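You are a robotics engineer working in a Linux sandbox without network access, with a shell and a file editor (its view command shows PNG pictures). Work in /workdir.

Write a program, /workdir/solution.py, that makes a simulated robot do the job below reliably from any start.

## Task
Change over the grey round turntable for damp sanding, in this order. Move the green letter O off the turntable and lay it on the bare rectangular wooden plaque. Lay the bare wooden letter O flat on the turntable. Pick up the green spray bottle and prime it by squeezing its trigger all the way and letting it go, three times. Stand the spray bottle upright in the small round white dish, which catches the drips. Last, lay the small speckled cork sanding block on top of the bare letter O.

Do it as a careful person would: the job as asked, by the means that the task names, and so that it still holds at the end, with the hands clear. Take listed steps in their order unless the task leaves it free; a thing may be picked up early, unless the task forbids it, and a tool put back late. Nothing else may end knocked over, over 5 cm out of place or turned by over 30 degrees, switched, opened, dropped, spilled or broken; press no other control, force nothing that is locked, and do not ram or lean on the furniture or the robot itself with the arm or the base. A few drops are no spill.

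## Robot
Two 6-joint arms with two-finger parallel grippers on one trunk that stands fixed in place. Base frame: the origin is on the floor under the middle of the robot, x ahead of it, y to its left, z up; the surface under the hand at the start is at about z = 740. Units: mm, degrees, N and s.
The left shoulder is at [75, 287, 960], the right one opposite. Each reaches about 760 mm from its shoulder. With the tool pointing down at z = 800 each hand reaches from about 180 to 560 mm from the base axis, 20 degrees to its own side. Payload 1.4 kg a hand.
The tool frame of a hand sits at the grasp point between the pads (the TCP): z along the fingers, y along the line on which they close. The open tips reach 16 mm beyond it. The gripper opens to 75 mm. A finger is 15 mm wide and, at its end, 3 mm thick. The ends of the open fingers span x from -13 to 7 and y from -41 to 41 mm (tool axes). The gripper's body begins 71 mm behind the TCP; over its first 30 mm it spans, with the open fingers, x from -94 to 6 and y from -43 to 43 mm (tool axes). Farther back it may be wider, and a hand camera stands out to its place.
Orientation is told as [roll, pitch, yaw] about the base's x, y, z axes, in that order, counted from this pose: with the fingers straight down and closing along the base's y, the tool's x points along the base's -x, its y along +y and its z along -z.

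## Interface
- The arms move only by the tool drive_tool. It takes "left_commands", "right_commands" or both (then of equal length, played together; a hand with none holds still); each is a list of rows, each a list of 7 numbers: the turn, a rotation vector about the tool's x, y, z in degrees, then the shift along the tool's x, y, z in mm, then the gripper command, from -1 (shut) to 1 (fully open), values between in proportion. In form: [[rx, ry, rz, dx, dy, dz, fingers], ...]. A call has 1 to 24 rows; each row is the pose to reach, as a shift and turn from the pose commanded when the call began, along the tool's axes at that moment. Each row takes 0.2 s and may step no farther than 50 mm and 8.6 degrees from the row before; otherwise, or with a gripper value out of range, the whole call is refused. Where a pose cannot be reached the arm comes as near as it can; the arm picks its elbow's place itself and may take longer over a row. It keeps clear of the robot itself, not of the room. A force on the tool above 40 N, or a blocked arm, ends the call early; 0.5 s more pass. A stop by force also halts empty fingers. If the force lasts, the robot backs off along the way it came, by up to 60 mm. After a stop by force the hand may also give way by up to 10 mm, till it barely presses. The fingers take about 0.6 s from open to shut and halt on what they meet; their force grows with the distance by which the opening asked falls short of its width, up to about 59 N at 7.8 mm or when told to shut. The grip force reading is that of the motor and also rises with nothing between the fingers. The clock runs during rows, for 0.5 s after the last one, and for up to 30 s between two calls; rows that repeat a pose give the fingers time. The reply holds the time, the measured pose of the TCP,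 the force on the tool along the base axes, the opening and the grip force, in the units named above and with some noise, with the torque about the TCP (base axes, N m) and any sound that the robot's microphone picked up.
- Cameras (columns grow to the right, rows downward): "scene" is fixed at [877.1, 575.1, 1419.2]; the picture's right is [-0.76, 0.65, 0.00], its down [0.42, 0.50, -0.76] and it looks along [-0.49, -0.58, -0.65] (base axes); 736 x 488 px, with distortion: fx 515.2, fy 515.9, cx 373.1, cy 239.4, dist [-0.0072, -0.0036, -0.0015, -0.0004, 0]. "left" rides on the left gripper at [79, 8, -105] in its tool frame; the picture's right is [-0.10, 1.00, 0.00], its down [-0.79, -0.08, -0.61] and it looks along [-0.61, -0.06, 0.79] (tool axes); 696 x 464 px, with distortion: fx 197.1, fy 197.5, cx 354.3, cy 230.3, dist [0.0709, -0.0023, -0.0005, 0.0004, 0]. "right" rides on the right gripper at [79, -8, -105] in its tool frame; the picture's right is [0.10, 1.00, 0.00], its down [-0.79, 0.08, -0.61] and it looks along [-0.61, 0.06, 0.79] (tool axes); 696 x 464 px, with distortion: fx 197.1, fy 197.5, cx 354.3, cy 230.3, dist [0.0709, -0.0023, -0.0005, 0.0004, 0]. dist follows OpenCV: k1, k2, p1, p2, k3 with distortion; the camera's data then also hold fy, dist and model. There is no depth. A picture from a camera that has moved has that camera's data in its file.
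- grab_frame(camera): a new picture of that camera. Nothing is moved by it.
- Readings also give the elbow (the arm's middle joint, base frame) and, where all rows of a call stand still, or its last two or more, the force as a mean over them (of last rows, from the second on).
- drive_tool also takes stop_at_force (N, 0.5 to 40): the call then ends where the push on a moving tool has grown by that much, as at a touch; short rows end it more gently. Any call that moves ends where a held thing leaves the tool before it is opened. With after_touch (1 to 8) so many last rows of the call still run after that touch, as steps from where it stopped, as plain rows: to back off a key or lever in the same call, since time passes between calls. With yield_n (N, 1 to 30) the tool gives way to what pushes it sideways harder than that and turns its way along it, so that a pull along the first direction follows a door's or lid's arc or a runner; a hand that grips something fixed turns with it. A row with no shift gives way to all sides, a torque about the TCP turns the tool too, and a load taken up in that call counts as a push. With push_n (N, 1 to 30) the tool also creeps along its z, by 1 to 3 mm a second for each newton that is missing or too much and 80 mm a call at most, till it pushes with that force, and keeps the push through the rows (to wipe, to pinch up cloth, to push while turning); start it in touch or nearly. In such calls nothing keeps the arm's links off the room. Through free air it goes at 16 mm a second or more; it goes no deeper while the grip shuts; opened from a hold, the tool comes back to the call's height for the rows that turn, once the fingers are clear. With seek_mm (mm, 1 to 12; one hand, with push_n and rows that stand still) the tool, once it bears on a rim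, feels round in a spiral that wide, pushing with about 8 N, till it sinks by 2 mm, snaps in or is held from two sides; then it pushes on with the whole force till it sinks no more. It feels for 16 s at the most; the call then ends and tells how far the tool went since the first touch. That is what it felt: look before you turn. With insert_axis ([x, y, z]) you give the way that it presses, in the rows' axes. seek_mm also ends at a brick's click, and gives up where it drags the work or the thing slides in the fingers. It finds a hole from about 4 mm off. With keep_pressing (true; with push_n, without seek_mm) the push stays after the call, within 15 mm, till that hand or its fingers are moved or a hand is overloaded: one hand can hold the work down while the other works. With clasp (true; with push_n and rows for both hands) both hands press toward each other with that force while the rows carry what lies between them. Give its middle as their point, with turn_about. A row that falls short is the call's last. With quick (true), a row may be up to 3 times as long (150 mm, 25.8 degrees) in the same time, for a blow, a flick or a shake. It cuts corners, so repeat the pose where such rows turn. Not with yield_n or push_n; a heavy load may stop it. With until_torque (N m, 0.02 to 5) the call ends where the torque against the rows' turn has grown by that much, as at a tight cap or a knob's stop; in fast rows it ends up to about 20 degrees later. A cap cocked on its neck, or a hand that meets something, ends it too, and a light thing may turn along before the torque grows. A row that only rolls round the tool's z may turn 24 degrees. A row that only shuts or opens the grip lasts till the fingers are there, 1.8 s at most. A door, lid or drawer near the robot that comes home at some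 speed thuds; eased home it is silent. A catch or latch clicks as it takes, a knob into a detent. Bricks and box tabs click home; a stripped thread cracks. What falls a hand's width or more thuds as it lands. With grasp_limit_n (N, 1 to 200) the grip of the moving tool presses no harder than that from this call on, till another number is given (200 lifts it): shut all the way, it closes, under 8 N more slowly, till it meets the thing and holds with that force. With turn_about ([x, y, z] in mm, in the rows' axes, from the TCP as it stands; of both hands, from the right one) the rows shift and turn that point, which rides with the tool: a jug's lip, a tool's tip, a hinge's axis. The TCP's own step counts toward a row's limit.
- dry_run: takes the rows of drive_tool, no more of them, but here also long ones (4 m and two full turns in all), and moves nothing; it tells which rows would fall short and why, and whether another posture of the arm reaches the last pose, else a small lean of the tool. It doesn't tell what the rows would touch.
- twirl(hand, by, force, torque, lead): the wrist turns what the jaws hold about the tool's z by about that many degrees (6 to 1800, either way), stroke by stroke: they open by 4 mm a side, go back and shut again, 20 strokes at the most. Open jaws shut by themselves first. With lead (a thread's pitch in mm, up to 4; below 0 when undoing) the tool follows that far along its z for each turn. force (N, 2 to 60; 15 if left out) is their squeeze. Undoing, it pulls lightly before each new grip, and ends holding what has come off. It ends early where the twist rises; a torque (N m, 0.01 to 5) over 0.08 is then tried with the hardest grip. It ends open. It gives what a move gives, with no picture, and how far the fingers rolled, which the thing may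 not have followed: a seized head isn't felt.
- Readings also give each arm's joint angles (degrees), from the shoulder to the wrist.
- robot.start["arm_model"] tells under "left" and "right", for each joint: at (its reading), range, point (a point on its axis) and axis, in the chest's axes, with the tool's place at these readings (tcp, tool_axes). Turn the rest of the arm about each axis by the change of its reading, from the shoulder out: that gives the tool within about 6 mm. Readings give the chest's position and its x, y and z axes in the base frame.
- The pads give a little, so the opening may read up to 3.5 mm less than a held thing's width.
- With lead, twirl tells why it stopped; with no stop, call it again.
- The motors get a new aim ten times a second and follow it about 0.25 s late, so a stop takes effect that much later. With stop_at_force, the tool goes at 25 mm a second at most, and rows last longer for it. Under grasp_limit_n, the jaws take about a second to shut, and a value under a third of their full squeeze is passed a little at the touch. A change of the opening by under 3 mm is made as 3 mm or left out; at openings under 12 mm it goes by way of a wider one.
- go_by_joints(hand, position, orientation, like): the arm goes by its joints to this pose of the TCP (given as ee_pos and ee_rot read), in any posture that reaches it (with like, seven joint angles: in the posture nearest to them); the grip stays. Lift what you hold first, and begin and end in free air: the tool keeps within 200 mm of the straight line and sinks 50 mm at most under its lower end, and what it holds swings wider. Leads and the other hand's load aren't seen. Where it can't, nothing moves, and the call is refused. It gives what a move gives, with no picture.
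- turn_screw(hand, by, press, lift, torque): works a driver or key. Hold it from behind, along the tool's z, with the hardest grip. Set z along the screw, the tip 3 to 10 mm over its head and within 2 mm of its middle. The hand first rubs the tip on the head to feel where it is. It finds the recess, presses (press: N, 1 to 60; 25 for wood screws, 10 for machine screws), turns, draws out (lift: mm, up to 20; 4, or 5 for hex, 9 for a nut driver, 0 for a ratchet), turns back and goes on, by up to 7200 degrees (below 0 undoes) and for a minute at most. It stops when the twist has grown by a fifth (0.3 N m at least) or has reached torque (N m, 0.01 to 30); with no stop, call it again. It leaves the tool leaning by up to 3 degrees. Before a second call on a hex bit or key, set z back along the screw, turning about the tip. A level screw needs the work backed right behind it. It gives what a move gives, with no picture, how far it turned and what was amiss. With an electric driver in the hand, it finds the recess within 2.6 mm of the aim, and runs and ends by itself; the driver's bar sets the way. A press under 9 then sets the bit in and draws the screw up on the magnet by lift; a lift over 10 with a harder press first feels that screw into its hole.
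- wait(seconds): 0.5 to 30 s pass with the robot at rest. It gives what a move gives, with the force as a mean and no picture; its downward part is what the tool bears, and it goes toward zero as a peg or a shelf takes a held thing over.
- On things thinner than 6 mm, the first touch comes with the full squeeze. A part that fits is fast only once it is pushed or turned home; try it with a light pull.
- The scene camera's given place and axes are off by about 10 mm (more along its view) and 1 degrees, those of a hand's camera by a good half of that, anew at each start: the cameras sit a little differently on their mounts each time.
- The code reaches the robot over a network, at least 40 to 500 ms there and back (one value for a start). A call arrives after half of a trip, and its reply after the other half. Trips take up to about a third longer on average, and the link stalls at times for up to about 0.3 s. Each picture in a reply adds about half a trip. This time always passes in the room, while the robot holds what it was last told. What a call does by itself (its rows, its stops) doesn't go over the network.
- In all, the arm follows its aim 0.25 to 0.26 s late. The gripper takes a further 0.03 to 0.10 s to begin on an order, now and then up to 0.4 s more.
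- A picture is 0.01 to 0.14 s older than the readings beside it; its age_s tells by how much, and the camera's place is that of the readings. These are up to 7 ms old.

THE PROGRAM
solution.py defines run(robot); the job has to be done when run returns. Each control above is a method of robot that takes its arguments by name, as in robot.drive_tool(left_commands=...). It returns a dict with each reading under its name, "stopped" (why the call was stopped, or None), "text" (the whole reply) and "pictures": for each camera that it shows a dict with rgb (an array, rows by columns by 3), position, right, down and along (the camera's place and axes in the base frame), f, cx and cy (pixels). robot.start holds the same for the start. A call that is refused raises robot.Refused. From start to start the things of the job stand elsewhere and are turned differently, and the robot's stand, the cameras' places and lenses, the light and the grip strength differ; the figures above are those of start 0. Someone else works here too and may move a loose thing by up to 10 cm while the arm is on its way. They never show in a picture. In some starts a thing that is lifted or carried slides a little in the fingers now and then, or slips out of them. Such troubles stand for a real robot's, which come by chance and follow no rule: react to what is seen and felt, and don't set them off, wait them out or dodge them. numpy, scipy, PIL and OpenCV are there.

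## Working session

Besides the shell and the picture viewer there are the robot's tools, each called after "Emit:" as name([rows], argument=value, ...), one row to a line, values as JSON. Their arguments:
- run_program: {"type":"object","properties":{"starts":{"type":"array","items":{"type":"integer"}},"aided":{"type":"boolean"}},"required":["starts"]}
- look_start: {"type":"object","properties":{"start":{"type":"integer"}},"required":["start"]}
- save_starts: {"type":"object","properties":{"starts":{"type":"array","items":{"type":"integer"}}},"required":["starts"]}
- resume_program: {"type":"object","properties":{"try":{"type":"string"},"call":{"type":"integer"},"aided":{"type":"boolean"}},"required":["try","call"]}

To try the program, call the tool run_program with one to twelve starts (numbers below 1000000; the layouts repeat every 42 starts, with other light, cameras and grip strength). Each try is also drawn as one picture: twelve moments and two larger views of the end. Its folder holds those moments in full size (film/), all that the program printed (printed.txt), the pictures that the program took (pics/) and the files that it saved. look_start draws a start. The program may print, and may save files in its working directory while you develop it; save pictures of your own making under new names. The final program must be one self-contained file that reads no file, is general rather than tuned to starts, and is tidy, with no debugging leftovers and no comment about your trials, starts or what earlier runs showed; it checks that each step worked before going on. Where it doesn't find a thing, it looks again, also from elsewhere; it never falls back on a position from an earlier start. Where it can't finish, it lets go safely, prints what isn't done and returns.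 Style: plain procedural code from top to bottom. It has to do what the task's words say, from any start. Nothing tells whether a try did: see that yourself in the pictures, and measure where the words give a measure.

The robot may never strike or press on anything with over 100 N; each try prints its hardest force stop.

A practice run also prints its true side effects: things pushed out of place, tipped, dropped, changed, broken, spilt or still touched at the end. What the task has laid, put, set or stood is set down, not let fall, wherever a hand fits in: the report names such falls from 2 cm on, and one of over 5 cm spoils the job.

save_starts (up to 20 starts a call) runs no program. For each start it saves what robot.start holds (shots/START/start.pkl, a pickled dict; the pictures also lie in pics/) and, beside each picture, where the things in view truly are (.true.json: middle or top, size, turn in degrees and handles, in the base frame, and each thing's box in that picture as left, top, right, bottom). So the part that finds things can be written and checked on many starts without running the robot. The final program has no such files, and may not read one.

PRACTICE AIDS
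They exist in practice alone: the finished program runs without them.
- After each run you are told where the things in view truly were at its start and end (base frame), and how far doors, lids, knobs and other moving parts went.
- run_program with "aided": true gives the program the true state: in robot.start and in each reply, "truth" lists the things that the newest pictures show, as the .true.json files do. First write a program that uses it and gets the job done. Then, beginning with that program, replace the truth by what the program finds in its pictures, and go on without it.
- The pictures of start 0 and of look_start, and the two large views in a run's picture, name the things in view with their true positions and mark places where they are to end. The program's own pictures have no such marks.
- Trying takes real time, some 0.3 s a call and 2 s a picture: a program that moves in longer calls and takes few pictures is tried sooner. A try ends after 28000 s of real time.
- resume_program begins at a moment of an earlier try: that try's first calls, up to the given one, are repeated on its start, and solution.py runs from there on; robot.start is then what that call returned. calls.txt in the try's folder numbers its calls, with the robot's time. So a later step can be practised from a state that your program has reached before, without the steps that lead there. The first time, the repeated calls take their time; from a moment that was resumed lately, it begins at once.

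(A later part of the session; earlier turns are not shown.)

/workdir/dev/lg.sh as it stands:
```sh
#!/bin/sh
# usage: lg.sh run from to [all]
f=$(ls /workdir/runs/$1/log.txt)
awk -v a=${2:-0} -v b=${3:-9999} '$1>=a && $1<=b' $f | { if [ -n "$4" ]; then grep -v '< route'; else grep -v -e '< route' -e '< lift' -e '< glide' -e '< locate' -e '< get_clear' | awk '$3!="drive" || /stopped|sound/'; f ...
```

```bash
cd /workdir; cat src/e_motion.py
```

```text
# ---------------------------------------------------------------- moving

HIGH = TABLE + 275  # above every thing of the job
FRICTION = np.array([[0, 0.05, 0.42, 0.4, 0.3, 0.22],  # degrees by which each joint trails its command,
                     [0.4, 1.3, 0, 0, 0, 0]])  # and so many more for each metre of reach
LONGEST_LAG = 42  # an arm that ends its rows much farther than this from its command counts as blocked
BERTH = 22  # the robot halts an arm that comes nearer than this to the other one
SOFTNESS = np.array([0.72, 0.72, 0.72, 5.7, 5.7, 5.7])  # degrees for each N m
WEIGHTS = {"green O": (2, 15), "bare O": (2, 15), "bottle": (5.4, 70), "block": (0.5, 15)}  # N, and the middle's height


def read_pose(reply, hand):
    return pose(reply[hand + "_ee_pos"], turn("xyz", reply[hand + "_ee_rot"]) @ DOWN)


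def note(world, reply):
    for hand in SIDE:
        world["angles"][hand] = backward(hand, read_pose(reply, hand))[0]
        world["width"][hand] = reply[hand + "_width"]


def after_move(world, hand, aim, reply):
    """Notes what a move has done, and raises if it was stopped or lost its load."""
    note(world, reply)
    world["aim"][hand] = read_pose(reply, hand) if reply["stopped"] else aim
    world["parked"].discard(hand)
    check_hold(world)
    if reply["stopped"]:
        raise RuntimeError(f"the {hand} arm {reply['stopped']}")


def check_hold(world):
    """Raises if a thing has left the hand that held it."""
    for hand in SIDE:
        name = held(world, hand)
        if name and world["width"][hand] < WIDTHS[name] - 8:
            count_as_put_down(world, name)
            raise RuntimeError(f"the {name} slipped out of the {hand} hand")


def count_as_put_down(world, name, T=None):
    if T is None:
        T = thing_pose(world, name)
        T = level(T, ground(world["belief"], name, T[None, :3, 3])[0])
    world["belief"] = with_thing(world["belief"], name, T, doubt_at_rest(name, T))
    world["credit"][name] = 0


def drive(world, hand, corners):
    """Commands a hand along straight lines through some poses."""
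    aims = [world["aim"][hand]]
    for corner in corners:
        step = untwist(inv(aims[-1]) @ corner)
        count = 1 + int(max(norm(step[:3]) / 35, norm(step[3:]) / 6))
        aims += list(aims[-1] @ twist(np.outer(np.arange(1, count + 1) / count, step)))
    for first in range(1, len(aims), 24):
        batch = np.array(aims[first:first + 24])
        rows = [[*step[3:], *step[:3], world["opening"][hand] / 37.5 - 1]
                for step in untwist(inv(aims[first - 1]) @ batch).tolist()]
        after_move(world, hand, batch[-1], world["robot"].drive_tool(**{hand + "_commands": rows}))


def step_to(world, hand, aim):
    """Commands a pose close by in the base frame, and not from the last command as rows do."""
    orientation = Rotation.from_matrix(aim[:3, :3] @ DOWN).as_euler("xyz", degrees=True)
    after_move(world, hand, aim, world["robot"].go_by_joints(
        hand=hand, position=aim[:3, 3].tolist(), orientation=orientation.tolist(),
        like=np.insert(backward(hand, aim)[0], 2, 0).tolist()))


def set_fingers(world, hand, opening):
    if opening != world["opening"][hand]:
        world["opening"][hand] = opening
        drive(world, hand, [world["aim"][hand]] * 2)


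def sag(world, hand, angles):
    """By how much the joints' commands have to lead to bear what the hand holds."""
    name = held(world, hand)
    if not name:
        return 0 * angles
    weight, height = WEIGHTS[name]
    tools = forward(hand, angles[..., None, :] + np.vstack([np.zeros(6), np.degrees(0.001) * np.eye(6)]))[0]
    heights = apply(tools @ world["belief"]["place"][name], height * UP[None])[..., 0, 2]
    return weight * SOFTNESS * (heights[..., 1:] - heights[..., :1])


def commands(world, hand, path, bearing=1):
    """The poses to command so that the soft joints follow a path of readings against load and friction.

    A joint that goes on the way it came keeps the lead that it has now, so that new tries close in.
    """
    now = world["angles"][hand]
    lead = backward(hand, world["aim"][hand])[0] - now - sag(world, hand, now)
    friction = FRICTION[0] + FRICTION[1] * norm(world["aim"][hand][:2, 3] - [60, 300 * SIDE[hand]]) / 1000
    least, most = np.clip(lead, -friction - 1, -friction), np.clip(lead, friction, friction + 1)
    aims = path + bearing * sag(world, hand, path)
    for k, step in enumerate(np.diff([now, *path], axis=0)):
        lead = np.clip(lead + 10 * step, least, most)
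        aims[k] += lead
    return forward(hand, np.clip(aims, JOINT_LOW + 0.5, JOINT_HIGH - 0.5))[0]


def follow(world, hand, path):
    """Takes an arm along a path of readings: in one go, or step by step where its load makes it lag far."""
    aims = commands(world, hand, path)
    if apart(aims, forward(hand, path)[0])[0].max() < LONGEST_LAG:
        drive(world, hand, aims)
    else:
        for angles in path:
            step_to(world, hand, commands(world, hand, angles[None])[0])


def glide(world, hand, T, stride=8, easing=False):
    """Takes a tool straight to a true pose near by. With easing it hands its load over to what lies beneath."""
    now = tool_pose(world, hand)
    step = untwist(inv(now) @ T)
    count = 1 + int(max(norm(step[:3]), 3 * norm(step[3:])) / stride)
    shares = np.arange(1, count + 1)[:, None] / count
    path = readings_for(world["belief"], hand, now @ twist(shares * step))[0]
    if easing:
        drive(world, hand, commands(world, hand, path, 1 - shares))
    else:
        follow(world, hand, path)


def feel(world, hand, T):
    """Takes a tool slowly to a pose among things, and returns how far off it stays."""
    miss = np.inf
    for _ in range(3):
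        glide(world, hand, T, 4)
        miss, before = apart(tool_pose(world, hand), T)[0], miss
        if miss < 3 or miss > min(25, before - 1.5):
            break
    return miss


def path_cost(world, hand, poses, berth=BERTH):
    """For paths of read poses, what each pose costs in reach and clearance, and its smallest gap."""
    belief, name = world["belief"], held(world, hand)
    angles, stretch = backward(hand, poses)
    margin = np.minimum(stretch, np.minimum(angles - JOINT_LOW, JOINT_HIGH - angles).min(-1))
    solids, neighbour = obstacles(world), other_arm(world, hand)
    known, other, wanted = arm_gaps(world, hand, angles, world["width"][hand], solids)
    points, radii, _ = balls(belief, hand, angles, world["width"][hand])
    gaps = np.minimum(np.minimum(known, other), distance(neighbour, points, 85 + berth) - radii - berth)
    wanted = np.minimum(wanted + 22, 45)
    if name:
        load = apply(true_arm(belief, hand, angles)[0] @ belief["place"][name], LOADS[name])
        gap = np.minimum(np.minimum(distance(solids + neighbour, load, 40), load[..., 2] - TABLE), clutter_gap(world, load))
        gaps, wanted = np.concatenate([gaps, gap.min(-1, keepdims=True)], -1), np.r_[wanted, 35]
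    cost = (4 * np.maximum(0, 1 - gaps / wanted) ** 2 + np.maximum(0, -gaps)).max(-1)
    cost += 2 * np.maximum(0, 1 - margin) + 2 * ramp(stretch, 18, 0) ** 2
    cost[..., 1:] += np.maximum(0, np.abs(np.diff(angles, axis=-2)).max(-1) - 15)
    return cost, np.minimum(gaps.min(-1), margin + 5)


def route(world, hand, goal, berth):
    """A path of readings up to a goal: the joints' own way, bent round whatever is in it."""
    start = world["angles"][hand]
    ends = forward(hand, np.array([start, goal]))[0]
    shares = np.linspace(0, 1, int(np.clip(max(np.abs(goal - start).max() / 3.5, apart(*ends)[0] / 16), 9, 48)))
    direct = forward(hand, start + np.outer(shares, goal - start))[0]
    if held(world, hand):
        upward = unit(ends[0, 2, :3] + np.outer(shares, ends[1, 2, :3] - ends[0, 2, :3]))
        leaning = np.einsum("nij,nj->ni", direct[:, :3, :3], upward)
        righting = np.cross(leaning, UP) / np.sinc(np.arccos(np.clip(leaning[:, 2:], -0.99, 1)) / np.pi)
        direct[:, :3, :3] = Rotation.from_rotvec(righting).as_matrix() @ direct[:, :3, :3]
    knots = [0, 0.14, 0.38, 0.62, 0.86, 1]
    hats = np.array([np.interp(shares, knots, np.eye(6)[k]) for k in range(1, 5)]).T
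    arches = [aside * turn("z", heading)[:, 0] + height * UP for height in (0, 30, 60, 110, 170, 240)
              for aside, heading in [(0, 0)] + [(90, heading) for heading in range(0, 360, 60)]]
    bends = np.array([0.6, 1, 1, 0.6])[:, None] * np.array(arches)[:, None]
    spread = np.full((4, 3), 20 + 0.1 * apart(*ends)[0])
    for count in range(24):
        paths = pose(hats @ bends) @ direct
        cost, gaps = path_cost(world, hand, paths, berth)
        length = norm(np.diff(paths[..., :3, 3], axis=1), axis=-1).sum(1)
        dip = np.maximum(0, ends[:, 2, 3].min() - 10 - paths[..., 2, 3]).sum(1)
        order = np.argsort(cost.sum(1) + length / 100 + dip / 20)
        best, best_cost, gap = paths[order[0]], cost[order[0]], gaps[order[0]]
        if best_cost.max() < 0.3 + best_cost[[0, -1]].max() and (best_cost.mean() < 0.3 or count > 8):
            break
        elite = bends[order[:8]]
        spread = 0.7 * spread + 0.3 * elite.std(0) if count else spread
        noise = world["dice"].standard_normal((2, 100, 4, 3))
        bends = np.concatenate([elite, elite[0] + 0.7 * spread * (noise[0] + noise[1, :, :1])])
    if gap.min() < min(2, gap[0] - 3, gap[-1] - 3):
        raise RuntimeError(f"no clear path for the {hand} arm")
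    return backward(hand, best[1:])[0]


def renew_aim(world, hand):
    """Commands the pose that a hand has: rows count from the last command, which a stop leaves in doubt."""
    angles = world["angles"][hand]
    try:
        step_to(world, hand, forward(hand, np.clip(angles + sag(world, hand, angles), JOINT_LOW + 0.5, JOINT_HIGH - 0.5))[0])
    except world["robot"].Refused as refusal:
        print("Going on from the last command:", refusal)


def travel(world, hand, T):
    """Takes a tool through free air to a true pose."""
    for count in range(3):
        renew_aim(world, hand)
        follow(world, hand, route(world, hand, readings_for(world["belief"], hand, T)[0], BERTH + 10 * count))
        if apart(tool_pose(world, hand), T)[0] < 20:
            return
    raise RuntimeError(f"the {hand} hand did not arrive")


def lift(world, hand, height):
    """Raises a hand, first sideways if something is in the way above it or its load."""
    asides = np.array([np.zeros(3)] + [far * turn("z", heading)[:, 0] for far in (12, 25, 45) for heading in range(0, 360, 30)])
    rises = np.r_[8, 12, 14, 16, np.linspace(20, max(height, 20), 5)]
    shifts = asides[:, None] * np.clip((np.arange(9) - 1) / 2, 0, 1)[:, None] + np.outer(rises, UP)
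    paths = pose(shifts) @ forward(hand, world["angles"][hand])[0]
    best = paths[(path_cost(world, hand, paths)[0].sum(1) + norm(asides, axis=1) / 4).argmin()]
    follow(world, hand, backward(hand, best)[0])


def park(world, hand):
    """Folds an idle arm up at its own side, where it hides least from the scene camera."""
    if hand in world["parked"] or held(world, hand):
        return
    belief = world["belief"]
    swings = np.arange(-20, 121, 10)
    headings = SIDE[hand] * swings
    poses = pointing([60, 300 * SIDE[hand], HIGH + 35] + 270 * turn("z", headings)[..., 0], headings, 20)
    cost = posture_cost(world, hand, poses, 75, obstacles(world), 0 * UP) + np.abs(swings - 50) / 30
    eye = camera_pose(world["views"][0], belief)[:3, 3]
    points = np.concatenate([apply(T, LOADS[name][::6]) for name, T in obstacles(world)[1:]])
    for k, angles in enumerate(readings_for(belief, hand, poses)[0]):
        cost[k] += 30 * hidden(arm_solids(belief, hand, angles, 75), points, eye).mean()
    travel(world, hand, poses[cost.argmin()])
    world["parked"].add(hand)


# ---------------------------------------------------------------- looking

SPOTS = FIELD[::10, ::10].reshape(-1, 3) + (TABLE + 20) * UP


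def take_picture(world, camera):
    return prepare(world, camera, world["robot"].grab_frame(camera=camera)["pictures"][camera])


def look(world, camera, wanted=(), anywhere=False):
    return study(world, take_picture(world, camera), wanted, anywhere)


def nearness(places, radius):
    """For each spot of the table, how near it is to one of some poses, from 0 to 1."""
    return np.max([np.exp(-0.5 * (norm(SPOTS[:, :2] - T[:2, 3], axis=1) / radius) ** 2) for T in places], 0)


def best_view(world, hand, spots, interest, flank):
    """The high pose from which a hand's camera sees most of interest: its worth, and how well it sees each spot.

    A flank is a direction across which the camera is to look.
    """
    bearing, far, height, askew, tilt = world["dice"].uniform([-120, 200, 0, -50, 0], [120, 640, 50, 50, 55], (1500, 5)).T
    places = [60, 300 * SIDE[hand], HIGH] + far[:, None] * turn("z", bearing)[..., 0] + np.outer(height, UP)
    poses = pointing(places, bearing + askew, tilt)
    for way in (-15, HOVER):
        poses = poses[posture_cost(world, hand, poses, 75, obstacles(world) + other_arm(world, hand), way * UP) < 0.5]
    cameras = poses @ world["mount"][hand]
    local = apply(inv(cameras), spots)
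    across, down = (local[..., k] / np.maximum(local[..., 2], 1) for k in (0, 1))
    shown = (ramp(np.abs(across), 1.4, 1) * ramp(down, -1.05, -0.85) * ramp(norm(local, axis=-1), 750, 300)
             * ramp(down - 0.5 * ramp(np.abs(across), 0.4, 1.1), 0, -0.2)
             * (1 - (unit(spots - cameras[:, None, :3, 3]) @ flank) ** 2))
    solids = obstacles(world, *(name for name in THINGS if name != "bottle")) + other_arm(world, hand)
    options = [(0, hand, None, None)]
    for k in np.argsort(-shown @ interest)[:25]:
        clear = shown[k] * ~hidden(solids, spots, cameras[k, :3, 3])
        options.append((clear @ interest, hand, poses[k], clear))
    return max(options, key=lambda option: option[0])


def go_and_see(world, hands, interest):
    """Brings a free hand to the best view of the table. Returns its picture and how well that shows each spot."""
    _, hand, T, shown = max((best_view(world, hand, SPOTS, interest, 0 * UP) for hand in hands), key=lambda option: option[0])
    if T is None:
        raise RuntimeError("no place to look from")
    travel(world, hand, T)
    set_fingers(world, hand, 75)
    return take_picture(world, hand), shown


def watch_bottle(world, hand):
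    """Brings the free hand to where its camera sees the bottle's broad side and the dish below it, if it can."""
    bottle = thing_pose(world, "bottle")
    spots = np.vstack([apply(bottle, LOADS["bottle"][::2]), apply(thing_pose(world, "dish"), LOADS["dish"])])
    worth, _, T, _ = best_view(world, hand, spots, np.full(len(spots), 1 / len(spots)), bottle[:3, 0])
    if worth > 0.05:
        travel(world, hand, T)


def calibrate(world, hand):
    """Finds how a hand's camera sits, from a picture of the fingers against the room. Returns that view."""
    if tool_pose(world, hand)[2, 3] < HIGH - 45:
        set_fingers(world, hand, 20)
    lift(world, hand, HIGH - tool_pose(world, hand)[2, 3])
    for heading in SIDE[hand] * np.array([5, 30, -15]):
        travel(world, hand, pointing([60, 300 * SIDE[hand], HIGH + 130] + 450 * turn("z", heading)[:, 0], heading, 72))
        set_fingers(world, hand, 75)
        view = take_picture(world, hand)
        belief, marks = fit(world["belief"], view, FINGERS)
        if min(marks.get(name, (0, 0))[0] for name in FINGERS) > 0.25:
            world["belief"] = belief
            return view
    raise RuntimeError(f"the {hand} camera does not show the fingers")


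def survey(world):
    """Finds every thing with two cameras, and charts what else stands on the table."""
    views, unseen = world["views"], np.ones(len(SPOTS))

    def doubtful():
        return [name for name in THINGS if len(world["witnesses"][name]) < 2]

    def examine(view):
        views.append(view)
        study(world, view, doubtful(), True)

    study(world, views[0], doubtful(), True)
    finger_views = [calibrate(world, hand) for hand in SIDE]
    for view in views[1:3]:
        study(world, view, doubtful(), True)
    for count in range(10):
        if count >= 3 and not doubtful():
            break
        places = world["belief"]["place"]
        sure = [T for name, T in places.items() if name not in doubtful()] or [pose([450, 0, TABLE])]
        interest = nearness([*places.values(), *sure], 90)
        if count and doubtful():
            interest = 0.4 * nearness(sure, 300) + 4 * nearness([places.get(name, sure[0]) for name in doubtful()], 50)
        view, shown = go_and_see(world, [list(SIDE)[count]] if count < 2 else SIDE, interest * unseen)
        unseen *= 1 - 0.85 * shown
        examine(view)
        if count >= 2:
            park(world, OTHER[view["camera"]])
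            examine(take_picture(world, "scene"))
    places, world["belief"] = world["belief"]["place"], first_belief()
    for view in finger_views:
        study(world, view)
    for name, T in places.items():
        world["belief"] = with_thing(world["belief"], name, T, RESTING)
    for view in views:
        study(world, view)
    missing = [name for name in THINGS if name not in places]
    if missing:
        raise RuntimeError("did not find the " + " nor the ".join(missing))
    chart_table(world)


def locate(world, *names):
    """Makes sure of where things are: by the scene camera, else from ever new places."""
    def missing():
        return [name for name in names if lost(world, name)]

    look(world, "scene", names)
    hands = [hand for hand in SIDE if not held(world, hand)]
    unseen = np.ones(len(SPOTS))
    for count in range(6):
        if not missing():
            return
        interest = nearness([thing_pose(world, name) for name in missing()], 70 + 50 * count)
        view, shown = go_and_see(world, hands, interest * unseen)
        unseen *= 1 - 0.7 * shown
        study(world, view, missing(), count > 1)
        if missing() and count % 2:
            for hand in hands:
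                park(world, hand)
            look(world, "scene", missing(), count > 1)
    if missing():
        raise RuntimeError("lost sight of the " + " and the ".join(missing()))
```

```bash
cd /workdir; W=260 dev/lg.sh 021_start7 120 180 all | head -90; ls runs/021_start7 runs/021_start7/pics | head -80
```

```text
120 273.5 drive l 24 [549.8 252.7 1001.1] w 75.0 f 0.1 [-1.9 -0.2 1.7] 
121 279.2 drive l 23 [429.7 -237.5 932.3] w 75.0 f 0.0 [-4.4 5.1 2. ] 
121 279.2 < travel [left] [435.7 -234.4 926.4] h-89 t102 miss [0.4 -0.2 2.4]
122 279.2 look#40 left bot | bot | (0,2,-0) bot(1,-1,2 t1/2)
123 282.7 drive l 4 [430.7 -264.8 938.9] w 75.0 f 0.0 [-4.2 4.6 2.4] 
123 282.7 < glide [left] miss [-0.9 0.3 -1. ] 0.1deg
124 282.7 look#41 left bot | bot | (0,2,-0) bot(1,-1,2 t1/2)
125 285.4 drive l 1 [431.8 -266.3 938.5] w 75.0 f 0.0 [-1.5 2.6 -2.2] 
125 285.4 < glide [left] miss [-0.2 -0.7 -2.7] 0.7deg
125 285.4 < home_in [left] miss [-0.1 -0.5 -2.9] 0.7deg
126 288.7 drive l 11 [431.9 -307.5 950.8] w 75.0 f 0.1 [0.9 0.4 -0.4] 
126 288.7 < glide [left] miss [-0.1 -0.5 0.9] 0.3deg
127 291.2 drive l 6 [428.5 -308.7 950.1] w 46.5 f 55.5 [-3.5 4.8 1.7] 
128 293.6 drive l 6 [432.6 -307.7 948.6] w 75.0 f 0.0 [-1.6 1.8 0.8] 
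128 293.6 < squeeze_trigger [left] True
129 296.1 drive l 6 [429.8 -309. 947.4] w 41.1 f 55.3 [-1. 1.3 1.8] 
130 298.5 drive l 6 [435.6 -307.3 946.3] w 75.0 f 0.1 [0.2 1. 1.5] 
130 298.5 < squeeze_trigger [left] False
131 301.3 drive l 9 [432.6 -238.2 930.9] w 75.0 f 0.0 [4.8 -5.1 -3.2] 
131 301.3 < glide [left] miss [-1. 0.4 -1.8] 0.5deg
131 301.3 < get_clear []
133 309.0 drive l 24 [541.4 274.9 1004.1] w 75.0 f 0.0 [4.7 -0.2 -1.8] 
134 314.6 drive l 23 [232.3 512. 1053. ] w 75.0 f 0.1 [-0.7 -1.4 -3.3] 
134 314.6 < travel [left] [233.6 506.8 1050. ] h50 t20 miss [-0.9 0.3 2.1]
143 325.9 < travel [right] [438.2 -300.5 1004. ] h0 t69 miss [0.7 -0.5 2.3]
144 325.9 look#42 scene bot | tur gre bot bar dis pla blo | (0,2,-0) bot(1,-1,3 t1/1)
146 334.6 drive l 24 [554.2 252.1 1009. ] w 75.0 f 0.1 [-1.1 1.1 1.4] 
147 340.3 drive l 23 [432.4 -239.8 938.2] w 75.0 f 0.2 [-2.5 2.1 1. ] 
147 340.3 < travel [left] [438.2 -237.1 930.1] h-90 t102 miss [0.7 0.1 2.3]
148 340.3 look#43 left bot | bot | (0,2,-0) bot(1,-1,3 t1/2)
149 343.6 drive l 4 [431.5 -267.5 942.5] w 75.0 f 0.0 [-5. 5.4 2.9] 
149 343.6 < glide [left] miss [-0.6 -0.2 -0.5] 0.2deg
150 343.6 look#44 left bot | bot | (0,2,-0) bot(1,-1,4 t1/2)
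150 343.6 < home_in [left] miss [-1. 0.1 -1.9] 0.3deg
151 348.4 drive l 11 [431.7 -308.9 952. ] w 75.0 f 0.0 [-5.7 6.8 2.3] 
151 348.4 < glide [left] miss [-0.5 -0.3 -1.2] 0.4deg
152 350.8 drive l 6 [429.3 -311. 949.4] w 40.8 f 54.6 [-1.6 2. 1.2] 
153 353.2 drive l 6 [434.9 -308.6 947.9] w 75.0 f 0.0 [-2.2 2.8 0.9] 
153 353.2 < squeeze_trigger [left] False
154 356.1 drive l 9 [434.8 -239.6 931. ] w 75.0 f 0.0 [4.5 -5.9 -1.3] 
154 356.1 < glide [left] miss [0.8 0.5 -2.2] 0.4deg
154 356.1 < get_clear []
156 363.5 drive l 24 [546. 275.6 1005.2] w 75.0 f 0.2 [0.7 0.6 -2.3] 
157 369.2 drive l 23 [231.3 510.7 1052. ] w 75.0 f 0.1 [0.2 -0.6 -3.1] 
157 369.2 < travel [left] [233.6 506.8 1050. ] h50 t20 miss [-1.6 -0.7 1.1]
166 380.3 < travel [right] [437.6 -299.8 1003.7] h-0 t68 miss [-0.2 -0.1 -0.2]
167 380.3 look#45 scene bot | tur gre bot bar dis pla blo | (0,2,-0) bot(1,-1,3 t1/1)
169 389.0 drive l 24 [553.2 251.7 1008.7] w 75.0 f 0.0 [-0.9 0.1 1.5] 
170 394.6 drive l 23 [430.3 -238.4 937. ] w 75.0 f 0.0 [-2. 2.8 2.8] 
170 394.6 < travel [left] [437.2 -235.9 927.8] h-90 t102 miss [-0.1 0.7 3.2]
171 394.6 look#46 left bot | bot | (0,2,-0) bot(2,-2,3 t1/1)
172 397.9 drive l 4 [428.7 -266.8 938.5] w 75.0 f 0.1 [-6.6 7.9 4.3] 
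172 397.9 < glide [left] miss [-0.6 -0.7 -0.6] 0.2deg
173 397.9 look#47 left bot | bot | (0,2,-0) bot(2,-2,3 t1/1)
173 397.9 < home_in [left] miss [-1. -0.2 -1.6] 0.2deg
174 402.7 drive l 11 [428.8 -307.8 948.8] w 75.0 f 0.1 [-4.2 7. 2.9] 
174 402.7 < glide [left] miss [-0.4 -0.4 0.4] 0.2deg
175 405.1 drive l 6 [425.2 -309.2 949.6] w 49.5 f 55.7 [-3.1 3.3 1.4] 
176 407.6 drive l 6 [430.4 -308.3 948.1] w 75.0 f 0.0 [-3.8 4.7 1.3] 
176 407.6 < squeeze_trigger [left] True
177 410.1 drive l 6 [425.7 -310.2 949. ] w 49.2 f 54.9 [-1.9 2.3 1.6] 
178 412.5 drive l 6 [431.1 -308.4 948.1] w 75.0 f 0.0 [-3.1 3.9 2.2] 
178 412.5 < squeeze_trigger [left] True
179 415.3 drive l 9 [431.6 -240.1 932.2] w 75.0 f 0.0 [4.5 -4.2 -2.3] 
179 415.3 < glide [left] miss [0.6 -0.3 -1.4] 0.4deg
180 415.3 look#48 left bot | bot | (0,2,-0) bot(4,0,4 t1/2)
runs/021_start7:
calls.txt
film
film.png
log.txt
pics
printed.txt
snaps.pkl
solution.py

runs/021_start7/pics:
000_left.json
000_left.png
000_right.json
000_right.png
000_scene.json
000_scene.png
006_left.json
006_left.png
012_right.json
012_right.png
017_left.json
017_left.png
021_right.json
021_right.png
025_left.json
025_left.png
029_scene.json
029_scene.png
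030_scene.json
030_scene.png
039_right.json
039_right.png
042_right.json
042_right.png
047_right.json
047_right.png
052_right.json
052_right.png
053_scene.json
053_scene.png
055_right.json
055_right.png
064_right.json
064_right.png
065_scene.json
065_scene.png
066_scene.json
066_scene.png
072_right.json
072_right.png
075_right.json
075_right.png
080_right.json
080_right.png
083_right.json
083_right.png
085_scene.json
085_scene.png
087_right.json
087_right.png
094_right.json
094_right.png
095_scene.json
095_scene.png
096_scene.json
096_scene.png
100_right.json
100_right.png
101_scene.json
101_scene.png
103_right.json
103_right.png
116_scene.json
116_scene.png
143_scene.json
143_scene.png
148_left.json
148_left.png
150_left.json
```

```bash
cd /workdir; cat src/d_plan.py; grep -n -A32 "^SHAPES" src/a_geometry.py
```

```text
# ---------------------------------------------------------------- clearance
# For planning, a hand is a set of balls in its tool frame: x, y, z, radius and the gap it likes.

HAND_BALLS = ([(88, y, -126, 14, 25) for y in (-7, 7)] + [(55, 0, -127, 10, 25), (20, 0, -127, 12, 25)]
              + [(-44, 0, z, 32, 30) for z in (-125, -160, -195)]
              + [(x, y, -82, 24, 25) for x in (-12, -45, -78) for y in (-27, 27)])
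FINGER_BALLS = [(-8, 12, -50, 15, 15), (-40, 12, -52, 15, 15), (-70, 12, -58, 15, 15), (-3, 6, -25, 9, 10),
                (-28, 6, -26, 9, 10), (1, 3, -6, 5, 7), (-15, 3, -4, 5, 7), (2, 2, 11, 4, 6), (-5, 2, 7, 4, 6)]
ARM_BALLS = [(0.6, 40), (1, 48), (1.25, 42), (1.5, 40), (1.75, 40), (2, 42), (2.5, 42), (3, 42)]
HOVER = 60
REGRASP = 6
BEND = 12
LOADS = {name: cloud(name, 22) for name in THINGS}


def balls(belief, hand, angles, opening):
    """The middles, radii and wanted gaps of the balls that stand for a hand and its arm."""
    T, joints = true_arm(belief, hand, angles)
    own = np.array(HAND_BALLS + [(x, side * (y + opening / 2), *rest) for x, y, *rest in FINGER_BALLS for side in (-1, 1)])
    along, radii = np.array(ARM_BALLS).T
    shares = np.maximum(0, 1 - np.abs(along[:, None] - np.arange(4)))
    return (np.concatenate([apply(T, own[:, :3]), shares @ joints], -2),
            np.r_[own[:, 3], radii], np.r_[own[:, 4], np.full(len(radii), 35)])


def obstacles(world, *ignored):
    belief = world["belief"]
    return [("stand", np.eye(4))] + [(name, T) for name, T in belief["place"].items()
                                     if name not in ignored and not belief["holder"][name]]


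def other_arm(world, hand):
    other = OTHER[hand]
    load = [(name, thing_pose(world, name)) for name in THINGS if name == held(world, other)]
    return arm_solids(world["belief"], other, world["angles"][other], world["width"][other]) + load


def charted(chart, points):
    cell = np.clip(np.rint((points[..., :2] - FIELD[0, 0, :2]) / CELL), 0, np.array(chart.shape) - 1).astype(int)
    return chart[cell[..., 0], cell[..., 1]]


def clutter_gap(world, points):
    top = TABLE + 36 + 190 * ramp(charted(world["outside"], points), 240, 560)
    return corner_distance(charted(world["clutter gap"], points), points[..., 2] - top)


def arm_gaps(world, hand, angles, opening, solids):
    """For each ball its gap to known things, table and own arm, its gap to other things, and the gap it likes."""
    points, radii, wanted = balls(world["belief"], hand, angles, opening)
    known = np.minimum(distance(solids, points, 85), points[..., 2] - TABLE)
    count = len(HAND_BALLS)
    shoulder = np.array([60, 300 * SIDE[hand], 900])
    for own in (shoulder, shoulder + 60 * UP, (shoulder + 2 * points[..., -8:-7, :]) / 3, points[..., -8:-7, :]):
        known[..., :count] = np.minimum(known[..., :count], norm(points[..., :count, :] - own, axis=-1) - 45)
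    return known - radii, clutter_gap(world, points) - radii, wanted


def posture_cost(world, hand, poses, opening, solids, way=HOVER * UP):
    """What it costs in reach and clearance to bring a tool to each pose from a way off; inf if it can't."""
    flat = poses.reshape(-1, 4, 4)
    way = np.broadcast_to(way, poses.shape[:-2] + (3,)).reshape(-1, 3)
    cost = np.zeros(len(flat))
    for share in (0, 1):
        live = np.flatnonzero(np.isfinite(cost))
        angles, margin = readings_for(world["belief"], hand, pose(share * way[live]) @ flat[live])
        strain = 6 * ramp(margin, 22, 2) ** 2 + 16 * ramp(margin, 10, 2) + 5 * ramp(angles[:, 0], 50, 90) ** 2
        cost[live] = np.maximum(cost[live], np.where(margin > 2, strain, np.inf))
        live, angles = live[margin > 2], angles[margin > 2]
        for part_of in np.array_split(np.arange(len(live)), 1 + len(live) // 3000):
            known, other, wanted = arm_gaps(world, hand, angles[part_of], opening, solids)
            tight = 10 * ramp(known, wanted, 2) ** 2 + 30 * ramp(known, 0.5 * wanted, 0) ** 2 * (wanted > 20)
            tight = np.where(known > 1.5, tight, np.inf).max(-1, initial=0)
            tight += 12 * (ramp(other, 0.6 * wanted, -6) ** 2).max(-1, initial=0)
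            cost[live[part_of]] += tight * (1 - 0.6 * share)
    return cost.reshape(poses.shape[:-2])


def holding_cost(world, hand, poses, grasps, *conditions):
    """The posture cost of each grasp of a thing in each of some poses, reckoned a few grasps at a time."""
    batches = np.array_split(grasps, 1 + len(grasps) * len(poses) // 30000)
    return np.concatenate([posture_cost(world, hand, poses @ batch[:, None], *conditions) for batch in batches])


def resting_cost(world, name, poses, solids, wanted):
    """What it costs in clearance to lower a thing to each pose."""
    points = apply(poses, LOADS[name])
    known = np.min([distance(solids, points + height * UP, wanted).min(-1) for height in (2, 25, 50)], 0)
    other = clutter_gap(world, points).min(-1)
    return np.where(known > 2, 12 * ramp(known, wanted, 0) ** 2, np.inf) + 14 * ramp(other, 0.6 * wanted, -8) ** 2


# ---------------------------------------------------------------- grasps and goals

def pinch(point, heading, tilt, depth):
    """The tool pose that sinks the pads to a depth round a point of a top face, and their length there."""
    T = pointing([0, 0, 0], heading, tilt)
    pad = apply(T, PAD)
    sunk = pad[:, 2] < pad[:, 2].min() + depth
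    forwards = np.array([np.cos(np.radians(heading)), np.sin(np.radians(heading)), 0])
    span = pad[sunk] @ forwards
    return pose(point - forwards * (span.min() + span.max()) / 2 - (pad[:, 2].min() + depth) * UP) @ T, np.ptp(span)


PAD = np.array([(x, 0, z + 1) for z in np.arange(-45, 14.5) for x in (6, np.interp(z, *np.array(FINGER).T[:2]))])
TILTS = (-15, 0, 15, 27, 36, 42, 47, 52, 56, 60, 64)


def letter_grasps():
    """Across the wall of an O, with one finger in its hole. In a bend of the wall the O is apt to twist."""
    places = [((37, y), 90, 58 - 2 * abs(y), 0) for y in (-11, 0, 11)]
    places += [((37.5 * np.cos(np.radians(a)), 21 + 37 * np.sin(np.radians(a))), 90 + a, 26, BEND) for a in range(18, 180, 18)]
    for (x, y), heading, room, cost in places:
        for side in (1, -1):
            for back in (0, 180):
                for tilt in TILTS:
                    for depth, shallow in ((21, 0), (15, 1.5)):
                        T, length = pinch([side * x, side * y, 31], heading + back, tilt, depth)
                        if length < room:
                            yield T, cost + shallow + 1.5 * ramp(abs(tilt - 20), 20, 45)


def block_grasps():
    for x in (-25, -12, 0, 12, 25):
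        for heading in (0, 180):
            for tilt in TILTS:
                for depth, shallow in ((20, 0), (14, 1.5)):
                    yield pinch([x, 0, 30], heading, tilt, depth)[0], (x / 18) ** 2 + shallow + ramp(abs(tilt - 20), 20, 45)


def bottle_grasps():
    """Across the head, which leaves the trigger and the collar free for the other hand."""
    for x in (-14, -2, 10):
        for heading in (0, 180):
            for tilt in range(-10, 76, 5):
                yield pinch([x, 0, 223], heading, tilt, 25)[0], ((x + 2) / 10) ** 2 + 2 * ramp(abs(tilt - 30), 15, 45)


def neck_grasps():
    """For a bottle that lies on its side."""
    for T in LYING:
        for heading in (90, -90):
            for tilt in (-30, -15, 0, 15):
                yield inv(T) @ pinch(apply(T, np.array([[0, 0, 158]]))[0] + 13 * UP, heading, tilt, 27)[0], 0


def gather(grasps):
    return tuple(np.array(column) for column in zip(*grasps))


GRASPS = {"green O": gather(letter_grasps()), "bare O": gather(letter_grasps()), "block": gather(block_grasps()),
          "bottle": gather(bottle_grasps()), "fallen bottle": gather(neck_grasps())}
WIDTHS = {"green O": 36, "bare O": 36, "block": 62, "bottle": 26}
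OPENINGS = {"green O": 64, "bare O": 64, "block": 75, "bottle": 70}


def goals(world, name, target, fine=False):
    """The poses in which a thing may end on its target, with what each costs. Far away, few are in reach."""
    base = world["belief"]["place"][target]
    step = 5 if fine or np.hypot(base[0, 3] - 60, abs(base[1, 3]) - 300) > 690 else 10
    if target == "plaque":
        along, across = np.arange(-36, 37, 12 * step / 10), np.arange(-39, 40, 3)
    else:
        along = across = {"turntable": [-30, -15, 0, 15, 30], "bare O": [-10, 0, 10], "dish": [0]}[target]
    x, y, heading = np.meshgrid(along, across, np.arange(0, 360, step), indexing="ij")
    poses = base @ pose(np.stack([x, y, 0 * x + TOPS[target]], -1), turn("z", heading.ravel()).reshape(x.shape + (3, 3)))
    crooked = {"plaque": 7 * ramp(np.abs(heading % 180 - 90), 0, 45), "bare O": ramp(np.abs(heading % 180 - 90), 0, 45)}
    cost = (x ** 2 + y ** 2) / {"plaque": 100, "turntable": 200}.get(target, 40) + crooked.get(target, 0)
    cost = cost + resting_cost(world, name, poses, obstacles(world, name, target, *CARRIERS.get(target, ())), 10)
    keep = np.isfinite(cost) & (np.argsort(np.argsort(cost, 1), 1) < 3) & (cost < cost.min() + 25)
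    return poses[keep], cost[keep] - cost.min()


def free_spots(world, name):
    """Poses near the job's things at which a thing can be put down for a while, with their costs."""
    step, margin, headings = (6, 200, np.arange(0, 360, 30)) if name == "bottle" else (7, 60, np.arange(0, 180, 22.5))
    firm = (world["outside"] < margin) & (world["off table"] < -25)
    places = FIELD[::step, ::step][firm[::step, ::step]] + TABLE * UP
    here = thing_pose(world, name)[None, :3, 3] * [1, 1, 0]
    places = np.vstack([places, here + ground(world["belief"], name, here) * UP])
    poses = pose(places[:, None], turn("z", headings))
    cost = resting_cost(world, name, poses, obstacles(world, name), 30) + 6 * ramp(poses[..., 0, 3], 260, 200)
    if name == "green O" and places[-1, 2] > TABLE + 40:
        cost[-1] = 0
    return poses[cost < 6], cost[cost < 6]


def spots_out_of_the_way(world):
    """Free spots for the bottle, which cost the more the nearer they are to the arms' ways to the other things."""
    poses, cost = free_spots(world, "bottle")
    ways = np.array([(1 - share) * np.array([60, 300 * side]) + share * thing_pose(world, name)[:2, 3]
                     for side in SIDE.values() for name in ("turntable", "plaque", "bare O") for share in (0.5, 0.65, 0.8, 1)])
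    cost = cost + 20 * ramp(norm(poses[:, None, :2, 3] - ways, axis=-1).min(1), 230, 60)
    cost = cost + 5 * ramp(norm(poses[:, :2, 3] - thing_pose(world, "dish")[:2, 3], axis=1), 180, 100)
    cheapest = np.argsort(cost)[:400]
    return poses[cheapest], cost[cheapest]


def laying_cost(world, hand, name, grasps, ends):
    """What it costs to lay a thing down in each of some poses, for each grasp."""
    return holding_cost(world, hand, ends[0], grasps, OPENINGS[name] - 10, obstacles(world, name)) + ends[1]


def cheapest_laying(world, name, ends):
    """The onward cost for a plan whose end is one of some poses."""
    return lambda hand, grasps: laying_cost(world, hand, name, grasps, ends).min(1, initial=np.inf)


def plan(world, name, onward_cost):
    """The cheapest way to take a thing for its next use, at once or by way of a free spot.

    onward_cost(hand, grasps) tells what that use costs. Returns the whole cost, the hand, its grasp
    and the spot to go to first, if any.
    """
    now, solids, opening = world["belief"]["place"][name], obstacles(world, name), OPENINGS[name]
    grasps, grasp_cost = GRASPS[name]
    first, first_cost = GRASPS[name if upright(now) or name != "bottle" else "fallen bottle"]
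    for failed in world["failed grasps"][name]:
        first_cost = first_cost + 8 * ramp(np.max(apart(first, failed), 0), 25, 0)
    taking = {hand: first_cost + posture_cost(world, hand, now @ first, opening, solids) for hand in SIDE}
    options = [(np.inf, None, None, None)]
    for hand in SIDE:
        able = np.flatnonzero(taking[hand] < taking[hand].min() + 25)
        if len(able) and first is grasps:
            total = taking[hand][able] + onward_cost(hand, grasps[able])
            options.append((total.min(), hand, grasps[able[total.argmin()]], None))
    spots, spot_cost = free_spots(world, name)
    if min(option[0] for option in options) > REGRASP + 4 and len(spots):
        onwards = np.full(len(spots), np.inf)
        for hand in SIDE:
            rest = grasp_cost + onward_cost(hand, grasps)
            able = np.argsort(rest)[:60]
            total = holding_cost(world, hand, spots, grasps[able], opening, solids).T + rest[able]
            onwards = np.minimum(onwards, total.min(1))
        useful = np.argsort(onwards + spot_cost)[:150]
        for hand in SIDE:
            able = np.argsort(taking[hand])[:200]
            total = holding_cost(world, hand, spots[useful], first[able], opening, solids).T + taking[hand][able]
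            total += (onwards + spot_cost)[useful, None] + REGRASP
            spot, grasp = np.unravel_index(total.argmin(), total.shape)
            options.append((total.min(), hand, first[able[grasp]], spots[useful[spot]]))
    return min(options, key=lambda option: option[0])


def bottle_in_the_way(world, name, target):
    """Whether it is the bottle that makes a thing hard to bring to its target."""
    def cost(case):
        return plan(case, name, cheapest_laying(case, name, goals(case, name, target)))[0]

    usual = cost(world)
    return usual > 19 and usual > cost({**world, "belief": without(world["belief"], "bottle")}) + 8


# The squeezing hand comes from the side, with one finger before the trigger and one behind the collar.
SQUEEZES = np.array([pointing([-15.5, 0, height], heading, tilt, roll) @ pose([0, 0, 4]) for heading in (90, -90)
                     for height, roll, tilts in ((147, 0, (90, 96, 102)), (163, 180, (60, 70, 80, 90))) for tilt in tilts])
OPEN_HAND = np.concatenate([apply(T, cloud(shape, 8)) for shape, T in
                            finger_solids(np.eye(4), 75) + finger_solids(np.eye(4), 48) + [("palm", np.eye(4))]])
RUN_IN = 70


def priming_options(world, holder, grasps):
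    """For each grasp of the bottle: the least cost of priming, the bottle's pose and the other hand's squeeze."""
    solids = obstacles(world, "bottle")
    places = FIELD[::12, ::12][world["outside"][::12, ::12] < 300]
    places = places[(np.abs(places[:, 0] - 420) < 200) & (np.abs(places[:, 1]) < 330)]
    places = (places[:, None] + np.outer(TABLE + np.array([55, 95, 135]), UP)).reshape(-1, 3)
    poses = pose(places[:, None], turn("z", np.arange(0, 360, 15))).reshape(-1, 4, 4)
    load, middle = apply(poses, LOADS["bottle"]), poses[:, :3, 3]
    below = middle * [1, 1, 0] + (TABLE + 10) * UP
    cost = (12 * ramp(np.minimum(distance(solids, load), clutter_gap(world, load)).min(1), 40, 10) ** 2
            + 3 * ramp(np.minimum(distance(solids, below, 100), clutter_gap(world, below)), 100, 0)
            + (middle[:, 2] - TABLE) / 25 + np.maximum(charted(world["outside"], middle), 0) / 40 + poses[:, 0, 0] - 1)
    poses, cost = poses[cost < 14], cost[cost < 14]
    tools = poses[:, None] @ SQUEEZES
    cost = cost[:, None] + posture_cost(world, OTHER[holder], tools, 75, solids, -RUN_IN * tools[..., :3, 2])
    keep = np.argsort(cost.min(1))[:500]
    poses, cost = poses[keep], cost[keep]
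    holding = holding_cost(world, holder, poses, grasps, WIDTHS["bottle"], solids, 10 * UP)
    gaps = np.array([distance(finger_solids(grasp, WIDTHS["bottle"]) + [("palm", grasp), ("camera", grasp)],
                              apply(SQUEEZES, OPEN_HAND), 30).min(1) for grasp in grasps])
    total = cost + holding[..., None] + np.where(gaps > 4, 12 * ramp(gaps, 25, 0) ** 2, np.inf)[:, None]
    place, squeeze = np.unravel_index(total.reshape(len(grasps), -1).argmin(1), cost.shape)
    return total.min((1, 2)), poses[place], SQUEEZES[squeeze]
186:SHAPES = {
187-    "turntable": [part(turned([(49, 110), (58, 110)]), "bright"), part(turned([(0, 76), (49, 76)]))],
188-    "green O": letter("mint"),
189-    "bottle": [
190-        part([(z, -a, a, -b, b, r) for z, a, b, r in
191-              [(0, 37, 22, 18), (5, 40.5, 25.5, 22), (74, 40.5, 25.5, 22), (82, 38.5, 24.5, 21), (100, 30, 21, 19),
192-               (130, 14.5, 13.5, 13.5), (138, 12.7, 12.7, 12.7), (161, 12.7, 12.7, 12.7)]], "green"),
193-        part(turned([(161, 15.7), (181, 15.7)]), "orange"),
194-        part(turned([(181, 10), (192, 10)]), "orange"),
195-        part([(181, 30, 39, -13, 13, 3), (191, 15, 38, -13, 13, 3), (193, -10, 37.5, -13, 13, 3),
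196-              (203, -45, 35.5, -13, 13, 3), (212, -45, 33, -13, 13, 3), (221, -45, 25, -13, 13, 3),
197-              (224, -45, -20, -12, 12, 3)], "white"),
198-        part([(205, -58, -45, -8, 8, 1), (221, -58, -45, -8, 8, 1)], "orange"),
199-        part([(154, -45, -39, -5, 5, 1), (175, -47.3, -39.5, -5.5, 5.5, 1), (200, -40, -31, -5.5, 5.5, 1)], "orange")],
200-    "bare O": letter("tan"),
201-    "dish": [part(turned([(0, 34), (8, 40), (18, 43), (24, 50), (27, 52)]), "white")],
202-    "plaque": [part(slab(0, 18, 85, 55, 18), "tan")],
203-    "block": [part(slab(0, 30, 55, 31, 4), "cork")],
204-    "finger": [part(FINGER[:3]), part(FINGER[2:], "dark", step=2)],
205-    "thumb": [part(MIRRORED[:3]), part(MIRRORED[2:], "dark", step=2)],
206-    "palm": [part([(z, -95, 6, -46, 46, 2) for z in (-102, -63)]), part(turned([(-200, 29), (-102, 29)], -44))],
207-    "camera": [part([(z, -20, 80, -8, 8, 2) for z in (-135, -119)]),
208-               part([(-141, 84, 88, -19, 19, 1), (-127, 73, 104, -19, 19, 1), (-110, 89, 93, -19, 19, 1)])],
209-    "upper arm": [part(turned([(-35, 40), (295, 40)]))],
210-    "forearm": [part(turned([(-30, 45), (280, 45)]))],
211-    "wrist": [part(turned([(-20, 45), (105, 45)]))],
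212-    "shoulder": [part(turned([(-100, 50), (0, 50)]))],
213-    "stand": [part([(z, -80, 160, -430, 430, 1) for z in (800, 860)]), part(turned([(860, 30), (1500, 30)], -20)),
214-              part(turned([(0, 70), (800, 70)]))],
215-}
216-THINGS = ["turntable", "green O", "bottle", "bare O", "dish", "plaque", "block"]
217-FINGERS = ["finger", "thumb"]
218-TOPS = {"turntable": 58, "green O": 31, "bare O": 31, "dish": 10, "plaque": 18, "block": 30}
```

```bash
cd /workdir; cat dev/wrap.py; cat runs/021_start7/printed.txt; sed -n 160,175p runs/021_start7/calls.txt | cut -c1-250
```

```text
# ================= development wrapper
import sys, pickle, time, copy, traceback
_N={'green O':'ring letter','bare O':'bare oh letter','plaque':'bare plaque','block':'sanding block','dish':'mixing dish','turntable':'banding wheel top','bottle':'water mister'}
_LOG=[]; _SNAP=[]; _T={'truth':None,'time':0,'calls':0,'pic':None}
np.set_printoptions(precision=1,suppress=True,linewidth=220)
def _log(*a): _LOG.append('%3d %5.1f '%(_T['calls'],_T['time'])+' '.join(str(x) for x in a))
class _Robot:
    def __init__(s,r): s.r=r; s.start=r.start; s.Refused=r.Refused; _T['truth']=r.start.get('truth')
    def __getattr__(s,k):
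        f=getattr(s.r,k)
        def g(**kw):
            _T['calls']+=1
            r=f(**kw); _T['time']=r.get('time_s',_T['time'])
            if k=='grab_frame': _T['truth']=r.get('truth'); _T['pic']=r['pictures'][kw['camera']]
            elif k!='go_by_joints' or r['stopped']:
                h='left' if 'left_commands' in kw or kw.get('hand')=='left' else 'right'
                snd=r['text'][r['text'].find('sound'):][:80].replace('\n',' ') if 'sound' in r['text'] else ''
                _log('     ',k[:5],h[0],len(kw.get(h+'_commands',[])),np.array(r[h+'_ee_pos']),'w',r[h+'_width'],'f',r[h+'_finger_force'],np.array(r[h+'_contact_force']),(r['stopped'] or '')[:70],snd)
            return r
        return g
def _errs(world):
    if not _T['truth']: return ''
    out=''
    things=_T['truth']['things'] if isinstance(_T['truth'],dict) else _T['truth']
    d={t['name']:t for t in things}; E={}
    for k,n in _N.items():
        if n in d and k in world['belief']['place']:
            t=d[n]; c=np.array(t.get('centre',t.get('top')))
            m={'bottle':[-8.7,0,112.5],'turntable':[0,0,58],'dish':[0,0,14],'plaque':[0,0,9]}.get(k,[0,0,15.3])
            T=thing_pose(world,k); E[k]=(apply(T,np.array([m],float))[0]-c,t,T)
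    if not E: return ''
    common=np.median([e[0] for e in E.values()],0); out='(%.0f,%.0f,%.0f)'%tuple(common)
    for k,(e,t,T) in E.items():
        e=e-common
        if norm(e)>3 or world['belief']['holder'][k] or t.get('tilt',0)>2: out+=' %s(%.0f,%.0f,%.0f%s)'%(k[:3],*e,' t%s/%.0f'%(t.get('tilt'),np.degrees(np.arccos(min(1,T[2,2])))) if world['belief']['holder'][k] or t.get('tilt') else '')
    if 'small spray bottle trigger' in d and d['small spray bottle trigger']['now']>0.5: out+=' trig %s'%d['small spray bottle trigger']['now']
    if 'banding wheel head' in d and abs(d['banding wheel head']['now']-_T.get('wheel',0))>1.5: _T['wheel']=d['banding wheel head']['now']; out+=' WHEEL %s'%_T['wheel']
    return out
_prepare=prepare
def prepare(world,camera,picture):
    v=_prepare(world,camera,picture); v['raw']={**picture,'rgb':cv2.imencode('.jpg',picture['rgb'],[1,98,cv2.IMWRITE_JPEG_SAMPLING_FACTOR,cv2.IMWRITE_JPEG_SAMPLING_FACTOR_444])[1]}; v['truth']=_T['truth']; return v
_study=study
def study(world,view,wanted=(),anywhere=False):
    snap=copy.deepcopy({k:v for k,v in world.items() if k not in('robot','views','clutter gap','outside','off table','dice')})
    snap['angles'],snap['width']=view['angles'],view['width']
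    t=time.process_time(); seen=_study(world,view,wanted,anywhere)
    _SNAP.append({'world':snap,'camera':view['camera'],'wanted':list(wanted),'anywhere':anywhere,'truth':view['truth'],'pic':view['raw'],'after':world['belief'],'call':_T['calls']})
    new=[n[:3] for n in THINGS if n in snap['belief']['place'] and np.max(apart(snap['belief']['place'][n],world['belief']['place'][n])[0])>12]
    _log('look#%d'%(len(_SNAP)-1),view['camera'],' '.join(n[:3]+('?' if n not in seen else '') for n in wanted),'|',' '.join(n[:3] for n in seen),'|','JUMP %s'%new if new else '',_errs(world),'%.1fs'%(time.process_time()-t))
    return seen
def _trace(name,show=lambda a,r:''):
    f=globals()[name]
    def g(*a,**k):
        t=time.process_time()
        try: r=f(*a,**k)
        except Exception as e: _log('!!',name,repr(e)[:150]); raise
        _log('<',name,[x for x in a[1:] if isinstance(x,str)],show(a,r),'%.1fs'%(time.process_time()-t)); return r
    globals()[name]=g
def _d(T):
    z=T[:3,2]; return '%s h%.0f t%.0f'%(T[:3,3],np.degrees(np.arctan2(z[1],z[0])),np.degrees(np.arccos(np.clip(-z[2],-1,1))))
_trace('plan',lambda a,r:'cost %.1f %s %s spot %s'%(r[0],r[1],r[2] is not None and _d(thing_pose(a[0],a[1])@r[2]),r[3] is not None and r[3][:3,3]))
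_trace('home_in',lambda a,r:'miss %s %.1fdeg'%(tool_pose(a[0],a[1])[:3,3]-a[2]()[:3,3]-a[3],apart(a[2](),tool_pose(a[0],a[1]))[1]))
_trace('glide',lambda a,r:'miss %s %.1fdeg'%(tool_pose(a[0],a[1])[:3,3]-a[2][:3,3],apart(a[2],tool_pose(a[0],a[1]))[1]))
_trace('travel',lambda a,r:_d(a[2])+' miss %s'%(tool_pose(a[0],a[1])[:3,3]-a[2][:3,3]))
_trace('route',lambda a,r:'n %d gap %.0f'%(len(r),path_cost(a[0],a[1],forward(a[1],r)[0])[1].min()))
_trace('calibrate',lambda a,r:'%s %s'%(a[0]['belief']['error'][SLOT[a[1]]][9:],np.array([q for q,_ in fit(a[0]['belief'],r,FINGERS,False)[1].values()])*10))
for _n in ('pick','set_down','lift','locate','squeeze_trigger','get_clear'): _trace(_n,lambda a,r:r if r is not None else '')
_JOINTS=[]
_follow=follow
def follow(world,hand,corners):
    q0=world['angles'][hand]; _follow(world,hand,corners); n=held(world,hand)
    _JOINTS.append((_T['calls'],hand,q0,world['angles'][hand],backward(hand,world['aim'][hand])[0],n,world['belief']['place'].get(n),sys._getframe(1).f_code.co_name))
_trace('watch_bottle')
_first_world=first_world
def first_world(robot):
    _T['world']=_first_world(robot); return _T['world']
_run=run
def run(robot):
    try: _run(_Robot(robot))
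    except Exception: print(traceback.format_exc()[-1500:])
    open('log.txt','w').write('\n'.join(_LOG)+'\n')
    w=_T['world']; pickle.dump({'snaps':_SNAP,'joints':_JOINTS,'maps':{k:w[k] for k in('clutter gap','outside','off table')}},open('snaps.pkl','wb'))
Trouble: the trigger was not pulled all the way
Trouble: the trigger was not pulled all the way
The turntable is changed over.
160 372.9 s go_by_joints
161 374.1 s go_by_joints
162 375.4 s go_by_joints
163 376.6 s go_by_joints
164 377.8 s go_by_joints
165 379.1 s go_by_joints
166 380.3 s go_by_joints
167 380.8 s grab_frame
168 383.1 s go_by_joints
169 389.0 s drive_tool
170 394.6 s drive_tool
171 395.1 s grab_frame
172 397.9 s drive_tool
173 398.5 s grab_frame
174 402.7 s drive_tool
175 405.1 s drive_tool
```

```bash
cd /workdir; cat dev/snap.py; python dev/snap.py 021_start7 41 44 47 48
```

```text
import sys; sys.path.insert(0,'dev')
from load import *
def snaps(run_): return pickle.load(open(glob.glob(f'runs/{run_}/snaps.pkl')[0],'rb'))['snaps']
def unpack(s):
    pic={**s['pic'],'rgb':cv2.imdecode(s['pic']['rgb'],1)}; import copy
    w=copy.deepcopy(s['world']); v=prepare(w,s['camera'],pic)
    return w,v,pic['rgb']
if __name__=='__main__':
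    S=snaps(sys.argv[1]); ims=[]; ks=[int(k) for k in sys.argv[2:]]
    for k in ks:
        w,v,rgb=unpack(S[k]); ims.append(draw(w,S[k]['after'],v,rgb,THINGS+['finger','thumb']))
    montage(ims,2 if len(ims)<5 else 3,size=(900,600) if len(ims)<5 else (660,440),labels=ks)
```

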